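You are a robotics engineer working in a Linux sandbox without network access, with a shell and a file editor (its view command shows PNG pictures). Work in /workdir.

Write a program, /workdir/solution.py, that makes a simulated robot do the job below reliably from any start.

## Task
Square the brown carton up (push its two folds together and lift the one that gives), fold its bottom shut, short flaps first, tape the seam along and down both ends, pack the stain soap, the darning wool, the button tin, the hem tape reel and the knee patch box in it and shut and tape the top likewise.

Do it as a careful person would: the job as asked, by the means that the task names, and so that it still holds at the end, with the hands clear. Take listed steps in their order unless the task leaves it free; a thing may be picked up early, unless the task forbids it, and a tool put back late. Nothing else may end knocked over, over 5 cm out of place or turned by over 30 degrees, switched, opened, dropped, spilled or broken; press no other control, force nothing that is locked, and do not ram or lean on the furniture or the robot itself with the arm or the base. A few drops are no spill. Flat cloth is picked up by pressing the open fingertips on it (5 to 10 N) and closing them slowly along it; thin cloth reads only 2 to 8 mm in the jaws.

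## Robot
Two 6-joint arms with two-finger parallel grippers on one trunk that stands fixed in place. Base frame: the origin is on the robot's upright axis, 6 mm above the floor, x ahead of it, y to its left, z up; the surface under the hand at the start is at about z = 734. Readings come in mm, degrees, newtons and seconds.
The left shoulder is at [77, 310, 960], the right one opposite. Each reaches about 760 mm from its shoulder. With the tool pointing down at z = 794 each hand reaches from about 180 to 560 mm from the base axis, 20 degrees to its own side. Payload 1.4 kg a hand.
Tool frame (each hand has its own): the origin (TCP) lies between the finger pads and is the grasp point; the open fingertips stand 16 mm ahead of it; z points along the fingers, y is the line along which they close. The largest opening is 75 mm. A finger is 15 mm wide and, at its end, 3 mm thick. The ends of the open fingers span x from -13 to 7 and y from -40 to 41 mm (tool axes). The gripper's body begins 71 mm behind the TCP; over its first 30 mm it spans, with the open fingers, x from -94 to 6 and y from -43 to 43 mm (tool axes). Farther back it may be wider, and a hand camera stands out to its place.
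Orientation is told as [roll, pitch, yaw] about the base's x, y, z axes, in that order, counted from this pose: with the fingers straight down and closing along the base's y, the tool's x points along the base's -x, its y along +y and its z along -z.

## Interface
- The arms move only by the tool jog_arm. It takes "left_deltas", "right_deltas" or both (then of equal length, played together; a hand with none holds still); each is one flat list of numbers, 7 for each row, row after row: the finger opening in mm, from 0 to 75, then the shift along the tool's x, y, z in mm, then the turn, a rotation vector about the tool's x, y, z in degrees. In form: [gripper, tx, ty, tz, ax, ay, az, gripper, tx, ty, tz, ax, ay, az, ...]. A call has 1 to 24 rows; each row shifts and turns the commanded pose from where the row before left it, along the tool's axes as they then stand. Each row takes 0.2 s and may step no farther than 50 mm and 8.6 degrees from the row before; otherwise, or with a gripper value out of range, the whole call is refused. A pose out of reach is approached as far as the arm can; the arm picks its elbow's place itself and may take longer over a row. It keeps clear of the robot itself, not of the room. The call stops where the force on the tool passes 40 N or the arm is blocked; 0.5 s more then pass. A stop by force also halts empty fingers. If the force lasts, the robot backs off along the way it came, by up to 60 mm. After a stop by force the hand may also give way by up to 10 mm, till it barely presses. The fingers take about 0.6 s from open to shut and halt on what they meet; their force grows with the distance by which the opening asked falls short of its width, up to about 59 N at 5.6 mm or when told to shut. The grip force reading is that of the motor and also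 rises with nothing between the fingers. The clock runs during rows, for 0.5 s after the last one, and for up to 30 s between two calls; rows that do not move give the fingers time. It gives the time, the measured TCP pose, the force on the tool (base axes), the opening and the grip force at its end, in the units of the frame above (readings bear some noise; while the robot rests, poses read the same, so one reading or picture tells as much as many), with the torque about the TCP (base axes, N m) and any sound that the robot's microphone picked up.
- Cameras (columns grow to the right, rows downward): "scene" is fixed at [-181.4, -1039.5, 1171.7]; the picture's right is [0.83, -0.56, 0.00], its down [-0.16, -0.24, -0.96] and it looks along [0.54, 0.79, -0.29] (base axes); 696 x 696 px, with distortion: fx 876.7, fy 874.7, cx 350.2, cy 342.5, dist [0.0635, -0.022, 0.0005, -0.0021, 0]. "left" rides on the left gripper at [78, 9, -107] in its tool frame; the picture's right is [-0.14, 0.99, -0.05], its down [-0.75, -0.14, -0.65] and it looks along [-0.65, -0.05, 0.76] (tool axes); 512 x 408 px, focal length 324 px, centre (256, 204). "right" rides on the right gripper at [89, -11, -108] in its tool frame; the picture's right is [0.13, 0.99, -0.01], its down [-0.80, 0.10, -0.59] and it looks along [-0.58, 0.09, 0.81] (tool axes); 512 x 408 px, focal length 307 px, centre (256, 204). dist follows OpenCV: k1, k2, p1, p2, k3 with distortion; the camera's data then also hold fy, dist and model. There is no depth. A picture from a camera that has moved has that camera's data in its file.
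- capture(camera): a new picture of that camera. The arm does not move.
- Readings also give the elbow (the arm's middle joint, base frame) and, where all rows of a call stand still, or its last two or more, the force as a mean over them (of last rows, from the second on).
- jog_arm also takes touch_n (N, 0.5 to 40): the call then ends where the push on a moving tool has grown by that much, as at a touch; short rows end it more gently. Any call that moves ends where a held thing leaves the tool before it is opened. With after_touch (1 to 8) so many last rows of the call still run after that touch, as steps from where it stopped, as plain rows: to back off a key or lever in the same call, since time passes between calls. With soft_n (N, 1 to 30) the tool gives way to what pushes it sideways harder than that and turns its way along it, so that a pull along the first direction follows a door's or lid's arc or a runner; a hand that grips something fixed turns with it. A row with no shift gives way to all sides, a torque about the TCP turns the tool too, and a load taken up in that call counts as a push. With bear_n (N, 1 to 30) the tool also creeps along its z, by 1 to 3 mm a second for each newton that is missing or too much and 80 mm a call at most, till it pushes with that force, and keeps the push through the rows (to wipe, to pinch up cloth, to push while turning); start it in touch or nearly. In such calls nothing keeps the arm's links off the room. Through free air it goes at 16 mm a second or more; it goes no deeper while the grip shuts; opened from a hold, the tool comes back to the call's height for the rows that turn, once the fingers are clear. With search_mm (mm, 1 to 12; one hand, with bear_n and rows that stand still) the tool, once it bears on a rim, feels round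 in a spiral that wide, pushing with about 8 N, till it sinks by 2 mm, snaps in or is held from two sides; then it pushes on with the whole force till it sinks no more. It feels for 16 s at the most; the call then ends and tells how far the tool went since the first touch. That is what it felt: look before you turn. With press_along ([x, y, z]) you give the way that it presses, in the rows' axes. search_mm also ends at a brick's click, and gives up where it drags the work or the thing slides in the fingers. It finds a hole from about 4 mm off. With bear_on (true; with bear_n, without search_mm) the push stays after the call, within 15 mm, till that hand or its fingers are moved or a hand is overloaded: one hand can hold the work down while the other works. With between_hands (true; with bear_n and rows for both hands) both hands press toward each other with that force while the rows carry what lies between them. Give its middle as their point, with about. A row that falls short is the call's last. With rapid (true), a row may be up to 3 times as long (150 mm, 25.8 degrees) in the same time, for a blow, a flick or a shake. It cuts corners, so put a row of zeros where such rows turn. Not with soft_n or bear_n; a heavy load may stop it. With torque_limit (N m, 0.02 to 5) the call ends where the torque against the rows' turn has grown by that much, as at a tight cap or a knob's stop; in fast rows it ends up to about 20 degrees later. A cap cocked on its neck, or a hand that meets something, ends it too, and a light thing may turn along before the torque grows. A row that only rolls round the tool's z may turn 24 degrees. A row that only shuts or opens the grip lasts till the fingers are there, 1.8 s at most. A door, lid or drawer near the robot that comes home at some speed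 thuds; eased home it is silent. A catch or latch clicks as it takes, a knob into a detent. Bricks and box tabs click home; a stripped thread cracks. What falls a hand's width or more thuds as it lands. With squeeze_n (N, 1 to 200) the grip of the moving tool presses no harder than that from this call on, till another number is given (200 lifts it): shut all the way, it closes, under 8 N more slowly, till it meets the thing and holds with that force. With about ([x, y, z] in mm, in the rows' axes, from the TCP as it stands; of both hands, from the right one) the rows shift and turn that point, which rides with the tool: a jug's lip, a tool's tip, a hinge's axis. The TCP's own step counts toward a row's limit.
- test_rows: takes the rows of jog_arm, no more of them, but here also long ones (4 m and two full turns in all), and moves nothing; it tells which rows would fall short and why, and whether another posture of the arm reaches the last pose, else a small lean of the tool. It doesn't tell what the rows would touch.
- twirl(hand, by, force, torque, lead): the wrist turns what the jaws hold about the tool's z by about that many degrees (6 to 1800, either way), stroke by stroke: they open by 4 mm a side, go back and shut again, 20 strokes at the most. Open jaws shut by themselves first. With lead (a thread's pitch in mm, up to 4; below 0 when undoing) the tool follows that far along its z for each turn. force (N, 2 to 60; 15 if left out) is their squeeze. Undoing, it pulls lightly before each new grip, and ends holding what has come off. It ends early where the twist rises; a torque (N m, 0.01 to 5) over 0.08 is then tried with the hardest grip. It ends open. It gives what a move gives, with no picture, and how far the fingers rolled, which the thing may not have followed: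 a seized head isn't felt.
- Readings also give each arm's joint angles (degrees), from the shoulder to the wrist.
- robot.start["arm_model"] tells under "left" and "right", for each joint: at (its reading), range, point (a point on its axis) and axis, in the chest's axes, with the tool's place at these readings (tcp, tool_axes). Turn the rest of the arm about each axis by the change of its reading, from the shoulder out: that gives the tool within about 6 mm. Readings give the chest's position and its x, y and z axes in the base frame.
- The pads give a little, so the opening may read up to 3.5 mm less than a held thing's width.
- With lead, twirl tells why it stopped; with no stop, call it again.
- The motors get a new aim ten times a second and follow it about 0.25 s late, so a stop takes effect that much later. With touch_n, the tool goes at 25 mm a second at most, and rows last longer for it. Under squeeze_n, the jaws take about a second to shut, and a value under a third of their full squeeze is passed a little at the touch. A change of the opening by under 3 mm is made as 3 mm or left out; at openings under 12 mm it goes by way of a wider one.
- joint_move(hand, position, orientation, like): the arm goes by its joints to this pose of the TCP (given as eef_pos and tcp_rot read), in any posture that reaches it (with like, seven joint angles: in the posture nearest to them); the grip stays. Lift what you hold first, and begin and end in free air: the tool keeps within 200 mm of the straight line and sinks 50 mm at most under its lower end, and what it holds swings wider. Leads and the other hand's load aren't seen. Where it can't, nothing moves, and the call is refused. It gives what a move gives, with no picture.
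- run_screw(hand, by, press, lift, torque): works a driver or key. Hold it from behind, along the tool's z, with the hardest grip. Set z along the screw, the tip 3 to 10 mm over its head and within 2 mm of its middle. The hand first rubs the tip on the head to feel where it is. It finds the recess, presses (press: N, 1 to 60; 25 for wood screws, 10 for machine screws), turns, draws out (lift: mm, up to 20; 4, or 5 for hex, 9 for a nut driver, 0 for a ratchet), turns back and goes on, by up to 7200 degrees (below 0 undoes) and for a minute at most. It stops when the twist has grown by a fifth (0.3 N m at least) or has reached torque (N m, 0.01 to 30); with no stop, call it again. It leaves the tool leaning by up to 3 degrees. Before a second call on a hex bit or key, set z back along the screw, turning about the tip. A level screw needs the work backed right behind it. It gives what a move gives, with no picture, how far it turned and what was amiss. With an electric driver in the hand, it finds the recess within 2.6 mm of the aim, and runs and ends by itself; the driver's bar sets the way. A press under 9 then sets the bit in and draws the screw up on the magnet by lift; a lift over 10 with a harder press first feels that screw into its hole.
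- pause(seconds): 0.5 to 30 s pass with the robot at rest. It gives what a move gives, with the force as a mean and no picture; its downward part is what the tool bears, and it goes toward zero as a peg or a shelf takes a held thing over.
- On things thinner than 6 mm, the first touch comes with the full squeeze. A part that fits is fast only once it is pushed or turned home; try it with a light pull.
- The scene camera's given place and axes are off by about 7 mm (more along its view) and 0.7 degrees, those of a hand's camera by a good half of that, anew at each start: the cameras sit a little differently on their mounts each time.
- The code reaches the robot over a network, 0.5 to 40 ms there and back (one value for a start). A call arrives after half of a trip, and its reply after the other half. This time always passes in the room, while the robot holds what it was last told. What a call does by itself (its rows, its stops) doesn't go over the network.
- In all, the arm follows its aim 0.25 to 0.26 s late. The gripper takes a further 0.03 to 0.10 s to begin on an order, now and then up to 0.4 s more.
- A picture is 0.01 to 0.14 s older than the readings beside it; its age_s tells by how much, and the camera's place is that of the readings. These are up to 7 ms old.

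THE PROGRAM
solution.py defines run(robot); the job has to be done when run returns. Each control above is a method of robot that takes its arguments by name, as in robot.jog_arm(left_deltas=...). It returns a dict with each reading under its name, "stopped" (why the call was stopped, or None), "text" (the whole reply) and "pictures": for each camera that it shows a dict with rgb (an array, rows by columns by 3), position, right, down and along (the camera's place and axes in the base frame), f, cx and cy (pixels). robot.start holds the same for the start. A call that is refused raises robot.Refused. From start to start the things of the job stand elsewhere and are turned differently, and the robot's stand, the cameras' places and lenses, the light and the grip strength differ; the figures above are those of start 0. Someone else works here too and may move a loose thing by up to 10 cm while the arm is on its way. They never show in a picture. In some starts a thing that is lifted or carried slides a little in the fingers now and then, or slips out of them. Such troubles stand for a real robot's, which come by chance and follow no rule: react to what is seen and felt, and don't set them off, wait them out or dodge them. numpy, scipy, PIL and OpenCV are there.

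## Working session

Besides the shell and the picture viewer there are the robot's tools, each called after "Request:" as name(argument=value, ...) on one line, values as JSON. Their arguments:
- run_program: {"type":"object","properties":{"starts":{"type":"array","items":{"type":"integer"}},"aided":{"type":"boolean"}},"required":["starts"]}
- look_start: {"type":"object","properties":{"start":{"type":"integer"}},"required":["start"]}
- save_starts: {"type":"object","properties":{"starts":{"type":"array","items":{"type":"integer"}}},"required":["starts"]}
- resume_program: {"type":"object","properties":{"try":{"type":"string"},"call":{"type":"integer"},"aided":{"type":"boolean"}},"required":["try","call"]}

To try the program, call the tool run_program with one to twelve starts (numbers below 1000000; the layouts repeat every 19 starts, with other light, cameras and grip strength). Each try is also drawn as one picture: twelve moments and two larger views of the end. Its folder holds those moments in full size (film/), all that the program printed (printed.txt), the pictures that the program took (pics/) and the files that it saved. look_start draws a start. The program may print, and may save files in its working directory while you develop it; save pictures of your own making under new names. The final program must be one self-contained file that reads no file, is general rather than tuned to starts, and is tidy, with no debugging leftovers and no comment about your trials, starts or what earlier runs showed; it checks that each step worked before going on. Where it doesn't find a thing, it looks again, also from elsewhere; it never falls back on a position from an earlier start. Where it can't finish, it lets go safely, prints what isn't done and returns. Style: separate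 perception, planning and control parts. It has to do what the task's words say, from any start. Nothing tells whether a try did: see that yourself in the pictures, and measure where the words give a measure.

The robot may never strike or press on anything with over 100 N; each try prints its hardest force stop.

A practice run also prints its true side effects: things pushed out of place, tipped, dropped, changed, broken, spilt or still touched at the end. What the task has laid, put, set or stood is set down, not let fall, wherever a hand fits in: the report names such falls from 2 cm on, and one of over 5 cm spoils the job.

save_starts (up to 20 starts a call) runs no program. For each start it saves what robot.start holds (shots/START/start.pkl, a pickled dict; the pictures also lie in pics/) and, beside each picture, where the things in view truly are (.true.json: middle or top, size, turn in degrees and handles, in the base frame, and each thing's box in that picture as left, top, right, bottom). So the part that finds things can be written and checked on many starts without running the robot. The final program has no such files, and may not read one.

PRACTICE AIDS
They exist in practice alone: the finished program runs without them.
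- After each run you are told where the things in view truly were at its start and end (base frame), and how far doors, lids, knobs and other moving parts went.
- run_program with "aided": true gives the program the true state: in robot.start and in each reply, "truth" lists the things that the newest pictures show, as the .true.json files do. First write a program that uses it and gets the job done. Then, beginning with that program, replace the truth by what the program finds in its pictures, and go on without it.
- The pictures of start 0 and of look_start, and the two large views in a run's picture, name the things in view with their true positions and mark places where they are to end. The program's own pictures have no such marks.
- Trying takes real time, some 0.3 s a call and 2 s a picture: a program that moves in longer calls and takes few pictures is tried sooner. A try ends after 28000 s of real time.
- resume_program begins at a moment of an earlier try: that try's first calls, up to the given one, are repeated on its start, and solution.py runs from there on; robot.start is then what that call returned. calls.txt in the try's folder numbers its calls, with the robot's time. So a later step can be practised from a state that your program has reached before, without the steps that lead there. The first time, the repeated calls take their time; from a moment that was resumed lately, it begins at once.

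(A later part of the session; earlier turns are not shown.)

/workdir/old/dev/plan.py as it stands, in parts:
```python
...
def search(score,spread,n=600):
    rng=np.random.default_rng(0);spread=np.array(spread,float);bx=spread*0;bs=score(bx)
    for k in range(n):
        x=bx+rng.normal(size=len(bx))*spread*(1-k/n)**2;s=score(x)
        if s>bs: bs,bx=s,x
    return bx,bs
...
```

```bash
cd /workdir && cat > dev/stick.py <<'E'
# near wall: per step depth, side, yaw, push and rips
import sys,glob,re,numpy as np
for pat in sys.argv[1:]:
  for d in sorted(glob.glob('/workdir/runs/'+pat)):
    L=open(d+'/log.txt').read().split('\n');out=[];on=False;sq=0
    A=np.loadtxt(d+'/lag.txt');A={int(r[0]):r for r in A if r[1]==1}
    for i,l in enumerate(L):
        q=re.search(r' sq(\d+)',l)
        if q and '==' not in l: sq=int(q.group(1))
        m=re.search(r'T\[\s*(-?\d+)\s+(-?\d+)\s+(-?\d+)\] lean (\S+) yaw (\S+) roll (\S+)',l);h=''
        if i and 'heard' in L[i-1]: h=''.join(w[0] for w in re.findall('rip|snap',L[i-1])).replace('s','S')
        if 'roll_alo' in l and m:
            a,s,z,le,y,ro=map(int,m.groups());n=int(l.split()[0])
            if abs(a)<40: on=True;out=[]
            if on and 120<a<130 and z<-8 and A[n][22]>1: out.append((z,h,s,y,le,A[n][22]))
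            if on and z<-47:
                on=False;o=out[-4:]
                print(d.split('/')[-1].replace('_start',' '),'sq',sq,' '.join('%d%s'%x[:2] for x in out).ljust(30),'side',*[x[2] for x in o],'yaw',*[x[3] for x in o],'lean',*[x[4] for x in o],'push',*['%.1f'%x[5] for x in o])
E
python3 dev/stick.py '113_*' '110_*' '10[3-7]_*'
```

```text
113 214 sq 88 -18 -23r -34 -44r -52          side 3 3 2 0 yaw 6 6 6 5 lean 49 49 48 47 push 5.0 4.1 4.6 4.1
113 214 sq 93 -19 -23r -34 -43r -54          side 2 2 1 3 yaw 1 1 1 0 lean 48 48 48 47 push 3.3 3.6 3.9 3.9
113 216 sq 87 -21 -26r -33 -46r -52          side 5 4 1 -2 yaw 2 2 3 2 lean 49 49 49 48 push 4.2 4.4 6.3 6.0
113 216 sq 93 -19 -22r -32 -46r -50          side 6 4 2 1 yaw 1 0 1 0 lean 50 50 49 48 push 4.6 4.8 6.5 4.8
113 217 sq 88 -26 -28r -38 -49r              side 3 1 0 0 yaw 3 2 2 1 lean 49 49 50 49 push 4.8 5.3 5.8 6.5
113 217 sq 92 -17 -21 -33 -46 -54            side 4 4 6 7 yaw 1 0 1 1 lean 50 50 49 48 push 6.9 7.2 7.5 7.3
113 218 sq 87 -20 -24r -35 -45r -50          side 5 3 0 -3 yaw 3 2 2 1 lean 49 49 48 48 push 6.0 6.3 7.6 6.2
113 218 sq 93 -19 -23r -34 -42r -50          side 4 4 2 1 yaw -1 -1 -1 -1 lean 48 49 49 48 push 4.0 3.9 4.0 4.7
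113 218 sq 93 -15 -21r -31 -45r -53          side 0 1 3 3 yaw -1 0 0 0 lean 50 50 49 48 push 5.8 3.8 4.0 3.8
113 219 sq 88 -20 -24 -36r -44r -52          side -1 -1 -1 -2 yaw 0 0 0 0 lean 48 48 47 47 push 4.7 4.3 4.2 4.3
113 219 sq 92 -16 -20r -29 -40r -49          side 4 3 2 3 yaw -1 -2 -2 -2 lean 49 50 49 48 push 5.7 5.5 5.7 4.5
113 220 sq 88 -18 -23r -31 -41r -50          side 1 1 -1 -3 yaw 1 1 1 1 lean 49 49 49 48 push 5.5 4.9 5.1 6.2
113 220 sq 92 -14 -16r -27r -38 -50r         side -3 -3 -3 0 yaw -1 -1 -2 -1 lean 50 50 50 48 push 6.1 6.3 7.0 7.1
113 221 sq 88 -22 -24 -34r -45r -55          side -5 -5 -3 -1 yaw 3 3 2 3 lean 48 48 48 47 push 3.3 3.5 3.9 4.3
113 221 sq 92 -24 -26r -36 -47r -56Sr        side 0 0 1 4 yaw 0 0 0 0 lean 49 48 48 47 push 3.2 3.4 3.8 3.8
113 222 sq 88 -29 -32r -40 -51r              side 4 4 5 5 yaw 2 2 2 2 lean 49 49 49 48 push 3.9 3.8 3.6 4.0
113 222 sq 92 -23 -26r -36 -48r              side 2 2 3 3 yaw 0 0 0 0 lean 49 49 49 48 push 3.7 3.6 3.6 3.9
113 223 sq 87 -19 -23r -34 -45r -53          side 3 4 2 3 yaw 1 1 2 2 lean 49 49 49 48 push 6.8 7.3 7.6 7.5
113 223 sq 93 -12 -15 -27 -40 -49            side 5 6 7 6 yaw 0 0 1 0 lean 50 50 49 48 push 6.4 6.8 7.3 7.3
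113 224 sq 88 -19 -21r -32 -43r -49          side 2 2 2 1 yaw 1 1 0 0 lean 48 48 47 47 push 3.9 3.9 4.1 4.0
113 224 sq 93 -14 -19r -28 -39 -47r -48S     side 2 0 0 3 yaw 0 0 0 0 lean 48 48 47 42 push 4.7 6.2 6.1 6.6
113 225 sq 88 -25 -30r -41r -52              side 4 3 3 1 yaw 2 2 2 2 lean 49 49 49 48 push 2.9 3.8 3.6 3.9
113 225 sq 92 -25 -29 -38 -51r               side -3 -2 -2 0 yaw 0 1 1 1 lean 49 48 49 48 push 3.5 3.1 3.3 3.7
110 206 sq 87 -24 -27r -39 -52r              side 8 8 7 7 yaw 1 1 1 2 lean 49 49 49 48 push 4.8 6.0 6.4 6.6
110 206 sq 93 -21 -26r -34 -46r -57Sr        side 6 6 6 10 yaw -1 -1 -1 0 lean 48 48 47 47 push 3.8 3.6 3.9 3.9
110 209 sq 88 -23 -29 -38 -50r               side 4 4 5 2 yaw 2 2 2 3 lean 49 48 48 48 push 2.0 3.0 3.3 3.7
110 209 sq 93 -19 -21 -32r -47 -53Sr         side 0 0 3 4 yaw -1 -1 -1 0 lean 49 49 48 48 push 3.0 3.4 3.9 3.9
110 212 sq 90 -23 -27r -37 -46r -58          side 1 1 -1 3 yaw 1 1 0 1 lean 48 48 47 46 push 4.6 4.2 4.2 4.1
110 212 sq 90 -23 -25r -36 -49r              side 4 4 5 5 yaw 0 0 -1 -1 lean 47 47 47 46 push 4.9 3.6 3.5 3.9
103 202 sq 88 -28r -32r -43r -58             side -1 -1 -1 -1 yaw 3 3 4 2 lean 47 47 47 46 push 1.3 3.0 3.3 3.8
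104 201 sq 88 -18 -20r -30 -42r -52          side -1 -1 0 1 yaw 0 0 1 1 lean 49 49 49 47 push 3.8 3.8 4.1 4.9
105 197 sq 87 -25 -28 -37r -48r              side 1 1 1 0 yaw 1 1 1 1 lean 48 48 48 48 push 4.7 3.6 3.6 4.0
106 199 sq 87 -17 -22r -34 -41r -52          side 4 4 3 1 yaw 3 3 3 2 lean 49 49 49 48 push 5.6 6.8 6.9 7.4
107 201 sq 88 -15 -20r -25r -41r -48         side -8 -11 -11 -7 yaw 5 4 4 5 lean 50 51 49 48 push 4.8 4.7 5.9 4.1
```

```bash
cd /workdir; ls; wc -l src/*
```

```text
dev
log.txt
old
pics
runs
shots
solution.py
src
start0
view
   177 src/00_head.py
   103 src/10_arm.py
   206 src/20_things.py
   158 src/30_cameras.py
   190 src/35_fitting.py
   154 src/40_finding.py
    73 src/50_paths.py
   620 src/55_plans.py
   217 src/70_control.py
   197 src/75_bench.py
   234 src/80_carton.py
   266 src/82_things.py
    98 src/90_job.py
  2693 total
```

```bash
cd /workdir; cat src/82_things*
```

```text
# ============================================================== control: taking and laying down

def steadying(arm):
    """The level push that makes up for what the tool lacks of its aim."""
    return at_most(arm.spring(arm.miss * (1 - Z)), 2) * (1 - Z)


def take(bench, thing, pick):
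    """Centre the open fingers over a thing by the hand's own camera, bring them down round it, grip and lift."""
    arm, closing = bench.arms[pick.hand], axis(pick.way[0], 'y') * (1 - Z)
    bench.go(arm.hand, pick.way[-1], pick.opening)
    off = place(bench.glance(thing, arm.hand).pose @ pick.grip) - place(thing.pose @ pick.grip)
    way = shift(.8 * closing * (closing @ off)) @ pick.way
    bench.move(arm.hand, way[-2:0:-1], pace=8, rest=1)
    bench.move(arm.hand, push=steadying(arm), rows=2)
    bench.move(arm.hand, way[0], pace=6, rest=1)
    bench.move(arm.hand, push=at_most(arm.push + arm.spring(arm.miss), 3), rows=2)
    if arm.miss[2] < -9 or norm(arm.miss[:2]) > 10:
        raise Trouble(f'the fingers did not get round the {thing.name}')
    bench.scene.unsettled.add(thing.name)
    arm.pinching = True
    bench.move(arm.hand, opening=0, push=0 * Z, rows=4, rest=4, squeeze_n=thing.squeeze)
    if abs(arm.gap - thing.width) > 7:
        raise Trouble(f'the fingers missed the {thing.name}')
    arm.pinching = False
    arm.held = thing.moved(shift(place(inv(arm.pose) @ arm.aim) * (1 - Y)) @ inv(pick.grip))
    for share in (.5, 1):
        arm.weight = share * thing.weight
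        bench.move(arm.hand, between(*way[:2], share / 4), rows=2)
    bench.move(arm.hand, way[1:])


def lay_down(bench, arm, way, opening):
    """Follow the way backward till the held thing bears on what lies under it, let go and come out again."""
    bench.go(arm.hand, way[-1])
    bench.move(arm.hand, way[-2:0:-1], pace=8)
    steady = steadying(arm)
    bench.move(arm.hand, way[0], push=steady, pace=5)
    arm.weight = 0
    bench.move(arm.hand, push=steady - 3.5 * Z, rows=3, rest=1)
    if arm.miss[2] < -18:
        arm.weight = arm.held.weight
        bench.move(arm.hand, way[1:], push=0 * Z)
        raise Trouble(f'the {arm.held.name} met something on its way down')
    bench.scene.things[arm.held.name] = arm.held.moved(level(arm.load.pose))
    bench.scene.unsettled.discard(arm.held.name)
    bench.move(arm.hand, shift(-arm.miss * Z) @ way[0], push=steady, rows=2)
    arm.held = None
    bench.move(arm.hand, opening=opening, rows=1, rest=4)
    bench.move(arm.hand, way[1:], push=0 * Z, pace=8)


def put_back(bench, arm):
    """Lay what a hand holds where it was taken from."""
    for _ in range(3):
        if arm.held:
            try:
                bench.check_grip(arm)
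                lay_down(bench, arm, plan_putting_back(bench.scene, arm.hand, arm.held), wide_opening(arm.held))
            except Trouble as trouble:
                print(f'Setback: {trouble}.')
                bench.back_off([arm.hand])


def empty_the_hands(bench):
    for arm in bench.arms.values():
        put_back(bench, arm)
        if arm.held:
            raise Trouble(f'the {arm.held.name} could not be laid down')


# ============================================================== control: taping

class Strip:
    """One strip of tape, as the gun's roller lays it."""

    def __init__(self, bench):
        self.bench, self.arm, self.lid = bench, bench.right, bench.scene.carton.lid
        self.skew = plan_skew(bench.scene, inv(self.arm.held.pose))[0]
        self.bias = np.zeros(3)     # makes up for what drags the roller off its way
        self.laid_to = np.zeros(3)  # where the roller was when the tape was last heard to unwind
        self.arm.point = apply(self.arm.held.pose, ROLLER)

    @property
    def running(self):
        """Whether the tape was heard to unwind since it last parted; it parts and takes anew across older tape."""
        return self.bench.heard.rfind('rip') > self.bench.heard.rfind('snap')

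    @property
    def roller(self):
        return apply(inv(self.lid), self.arm.tip)

    def roll_along(self, *course):
        arm, axes = self.arm, self.lid[:3, :3]
        for roll in course:
            outward = axes @ (Z if roll.up > 5 else X * np.sign(roll.along))
            drawing = 0 if roll.draw is None else 2.3 * axes @ vec(cos(roll.draw), 0, sin(roll.draw))
            rips = self.bench.heard.count('rip')
            self.bench.move('right', hand_at(self.lid, roll, self.skew, arm.held),
                            push=drawing - roll.press * outward + self.bias, pace=5, rows=2)
            if self.bench.heard.count('rip') > rips:
                self.laid_to = self.roller
            beyond = outward * (arm.miss @ outward) * (roll.press > 0)
            self.bias = at_most(.85 * self.bias + .6 * arm.spring(arm.miss - beyond), 3)
            if roll.press > 6:      # the roller feels where the carton truly is
                self.lid = shift(-at_most(.7 * beyond, 3)) @ self.lid


def hold_the_long_flaps(bench):
    carton = bench.scene.carton
    tool, opening = plan_straddle(bench.scene)
    angles = np.linspace(min(carton.upper[1], carton.upper[3]), 90, 6)
    shut = carton.folded(range(4), 90)
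    bench.approach(shut, left=(tool(angles[0], 25), min(opening(angles[0]) + 15, 75)))
    bench.move('left', tool(angles[0]), pace=6)
    if norm(bench.left.miss) > 22:
        raise Trouble('the fingers did not get onto the long flaps')
    bench.move('left', tool(angles[1:]), opening(angles[1:]), fading(-Z, 3, 6, 9, 12, 14), pace=4, rows=3)
    bench.move('left', push=-19 * Z, rows=3)
    if bench.left.miss[2] < -30:
        raise Trouble('the long flaps do not lie flat')
    bench.scene.adopt(shut)


def tape_the_far_end(bench):
    """Roll up the far end, harder each time, till the tape takes; gives the strip."""
    for harder in (0, 2, 4):
        strip = Strip(bench)
        strip.roll_along(*ONTO_FAR_END)
        bench.move('left', push=-19 * Z - (2 + harder) * axis(strip.lid, 'x'), rows=2)
        bench.heard = ''
        for roll in UP_FAR_END:
            if roll.up < -25 or strip.running:
                strip.roll_along(roll._replace(press=roll.press + harder))
        bench.move('left', push=-19 * Z, rows=2)
        if strip.running:
            return strip
        strip.roll_along(READY)
        bench.check_grip(bench.right)
    raise Trouble('the tape does not take on the far end')


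def tape_the_lid(bench, strip):
    """Round the corner and along the seam; the left hand steps aside once the roller holds the flaps."""
    lid, bench.heard = bench.scene.carton.lid, ''
    strip.roll_along(*ROUND_CORNER)
    if bench.right.miss[2] > 14:        # the roller has slipped off the corner, so the carton stands nearer
        strip.lid, strip.bias = strip.lid @ shift(15, 0, 3), 0 * Z
        strip.roll_along(*ROUND_CORNER)
    strip.roll_along(*ONTO_LID)
    if not strip.running:
        raise Trouble('the tape parted too soon')
    bench.move('left', push=0 * Z, rows=3)
    bench.move('left', shift(15 * (Z + axis(lid, 'x') - axis(lid, 'y'))) @ bench.left.aim, rows=3)
    bench.move('left', shift(18 * Z + np.outer((45, 0), axis(lid, 'x'))) @ beside_seam(lid), 0)
    bench.move('left', beside_seam(lid), pace=5)
    bench.move('left', push=-19 * Z, rows=4)
    for roll in ALONG_SEAM:     # pressed beyond the lid's end, the roller would plunge
        strip.roll_along(roll if strip.roller[0] < 99 else roll._replace(press=0))


def tape_the_near_end(bench, strip):
    """Round the corner, down the end, and tilt the gun till its blade cuts."""
    strip.roll_along(*ONTO_NEAR_END)
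    whole = 'snap' not in bench.heard
    bench.move('left', push=-19 * Z + 2 * axis(strip.lid, 'x'), rows=2)
    strip.roll_along(*DOWN_NEAR_END)
    for roll in CUTTING:
        strip.roll_along(roll)
        if not strip.running:
            break
    strip.roll_along(roll._replace(along=142, press=0, draw=None), *AWAY)
    if not whole or strip.laid_to[2] > -27 or strip.running:
        raise Trouble('the tape was not heard to run down the near end and to part there')


def take_the_gun(bench):
    """Take it where it lies; it is to go back to its first place, unless someone has moved it from there."""
    scene, gun = bench.scene, bench.scene.things[GUN]
    if scene.gun_at_rest is None or GUN not in scene.unsettled and apart(gun, scene.gun_at_rest) > 45:
        scene.gun_at_rest = gun
    way = plan_way_up(scene, 'right', gun, gun.pose @ GUN_GRIP)
    take(bench, gun, Pick('right', way, GUN_GRIP, wide_opening(gun)))
    scene.things[GUN] = scene.gun_at_rest


def bring_the_gun(bench):
    """Carry the gun to the far end; if it slips or slides far in the fingers, lay it back and take it anew."""
    scene, right = bench.scene, bench.right
    for tried in range(4):
        try:
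            bench.locate(GUN)
            bench.pursue(take_the_gun)
            bench.go('right', hand_at(scene.carton.lid, READY, plan_skew(scene)[0], right.held))
            if (bench.check_grip(right) or tried) and sits_well(right.held):
                return
            print('Setback: the gun does not sit well in the fingers.')
        except Trouble as trouble:
            print(f'Setback: {trouble}.')
            bench.back_off(['right'])
        put_back(bench, right)
        if right.held or not bench.left.push.any():
            break
    raise Trouble('the gun was not brought to the carton')


def tape_the_seam(bench):
    """Hold the flaps down, take the gun, tape, and lay the gun back at its place."""
    scene = bench.scene
    hold_the_long_flaps(bench)
    try:
        bring_the_gun(bench)
        strip = tape_the_far_end(bench)
        tape_the_lid(bench, strip)
        tape_the_near_end(bench, strip)
    finally:
        scene.doubts = [scene.carton, scene.carton.folded(LONG, SPRUNG_BACK)]
        bench.back_off()
        put_back(bench, bench.right)


# ============================================================== control: packing

def fetch(bench, thing):
    """Take a thing with the right hand; where that would be a strain, first bring it to a handier place."""
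    scene, tilt = bench.scene, stowing_tilt(thing)
    pick = plan_pick(scene, 'right', thing, tilt)
    if pick and (not pick.strained or thing.name in scene.offered):
        scene.offered.discard(thing.name)
        take(bench, thing, pick)
    else:
        scene.offered.add(thing.name)
        pick, way = plan_handing_on(scene, thing, tilt)
        take(bench, thing, pick)
        lay_down(bench, bench.arms[pick.hand], way, wide_opening(thing))


def stow(bench):
    """Lay what the right hand holds at its place in the carton."""
    scene, right, name = bench.scene, bench.right, bench.right.held.name
    bench.go('right', plan_stowing(scene, right.held)[-1])
    bench.check_grip(right)
    scene.carton = set_down(bench.glance(scene.carton, 'right', within=18), scene.floor)
    lay_down(bench, right, plan_stowing(scene, right.held), right.held.width + 8)
    with suppress(Trouble):     # the walls may hide it, but it was felt to rest at its place
        bench.locate(name)


def pack(bench, name):
    """Bring one of the goods a step nearer to its place in the carton."""
    if bench.left.held:
        put_back(bench, bench.left)
    elif bench.right.held:
        stow(bench)
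    elif not bench.scene.packed(bench.locate(name)):
        fetch(bench, bench.scene.things[name])


def take_stock(bench):
    """Find the carton anew, and the goods that lie outside it."""
    bench.watch()
    held = [arm.held.name for arm in bench.arms.values() if arm.held]
    for name in GOODS:
        if name not in held and not bench.scene.holds(bench.scene.things[name]):
            with suppress(Trouble):
                bench.locate(name)
```

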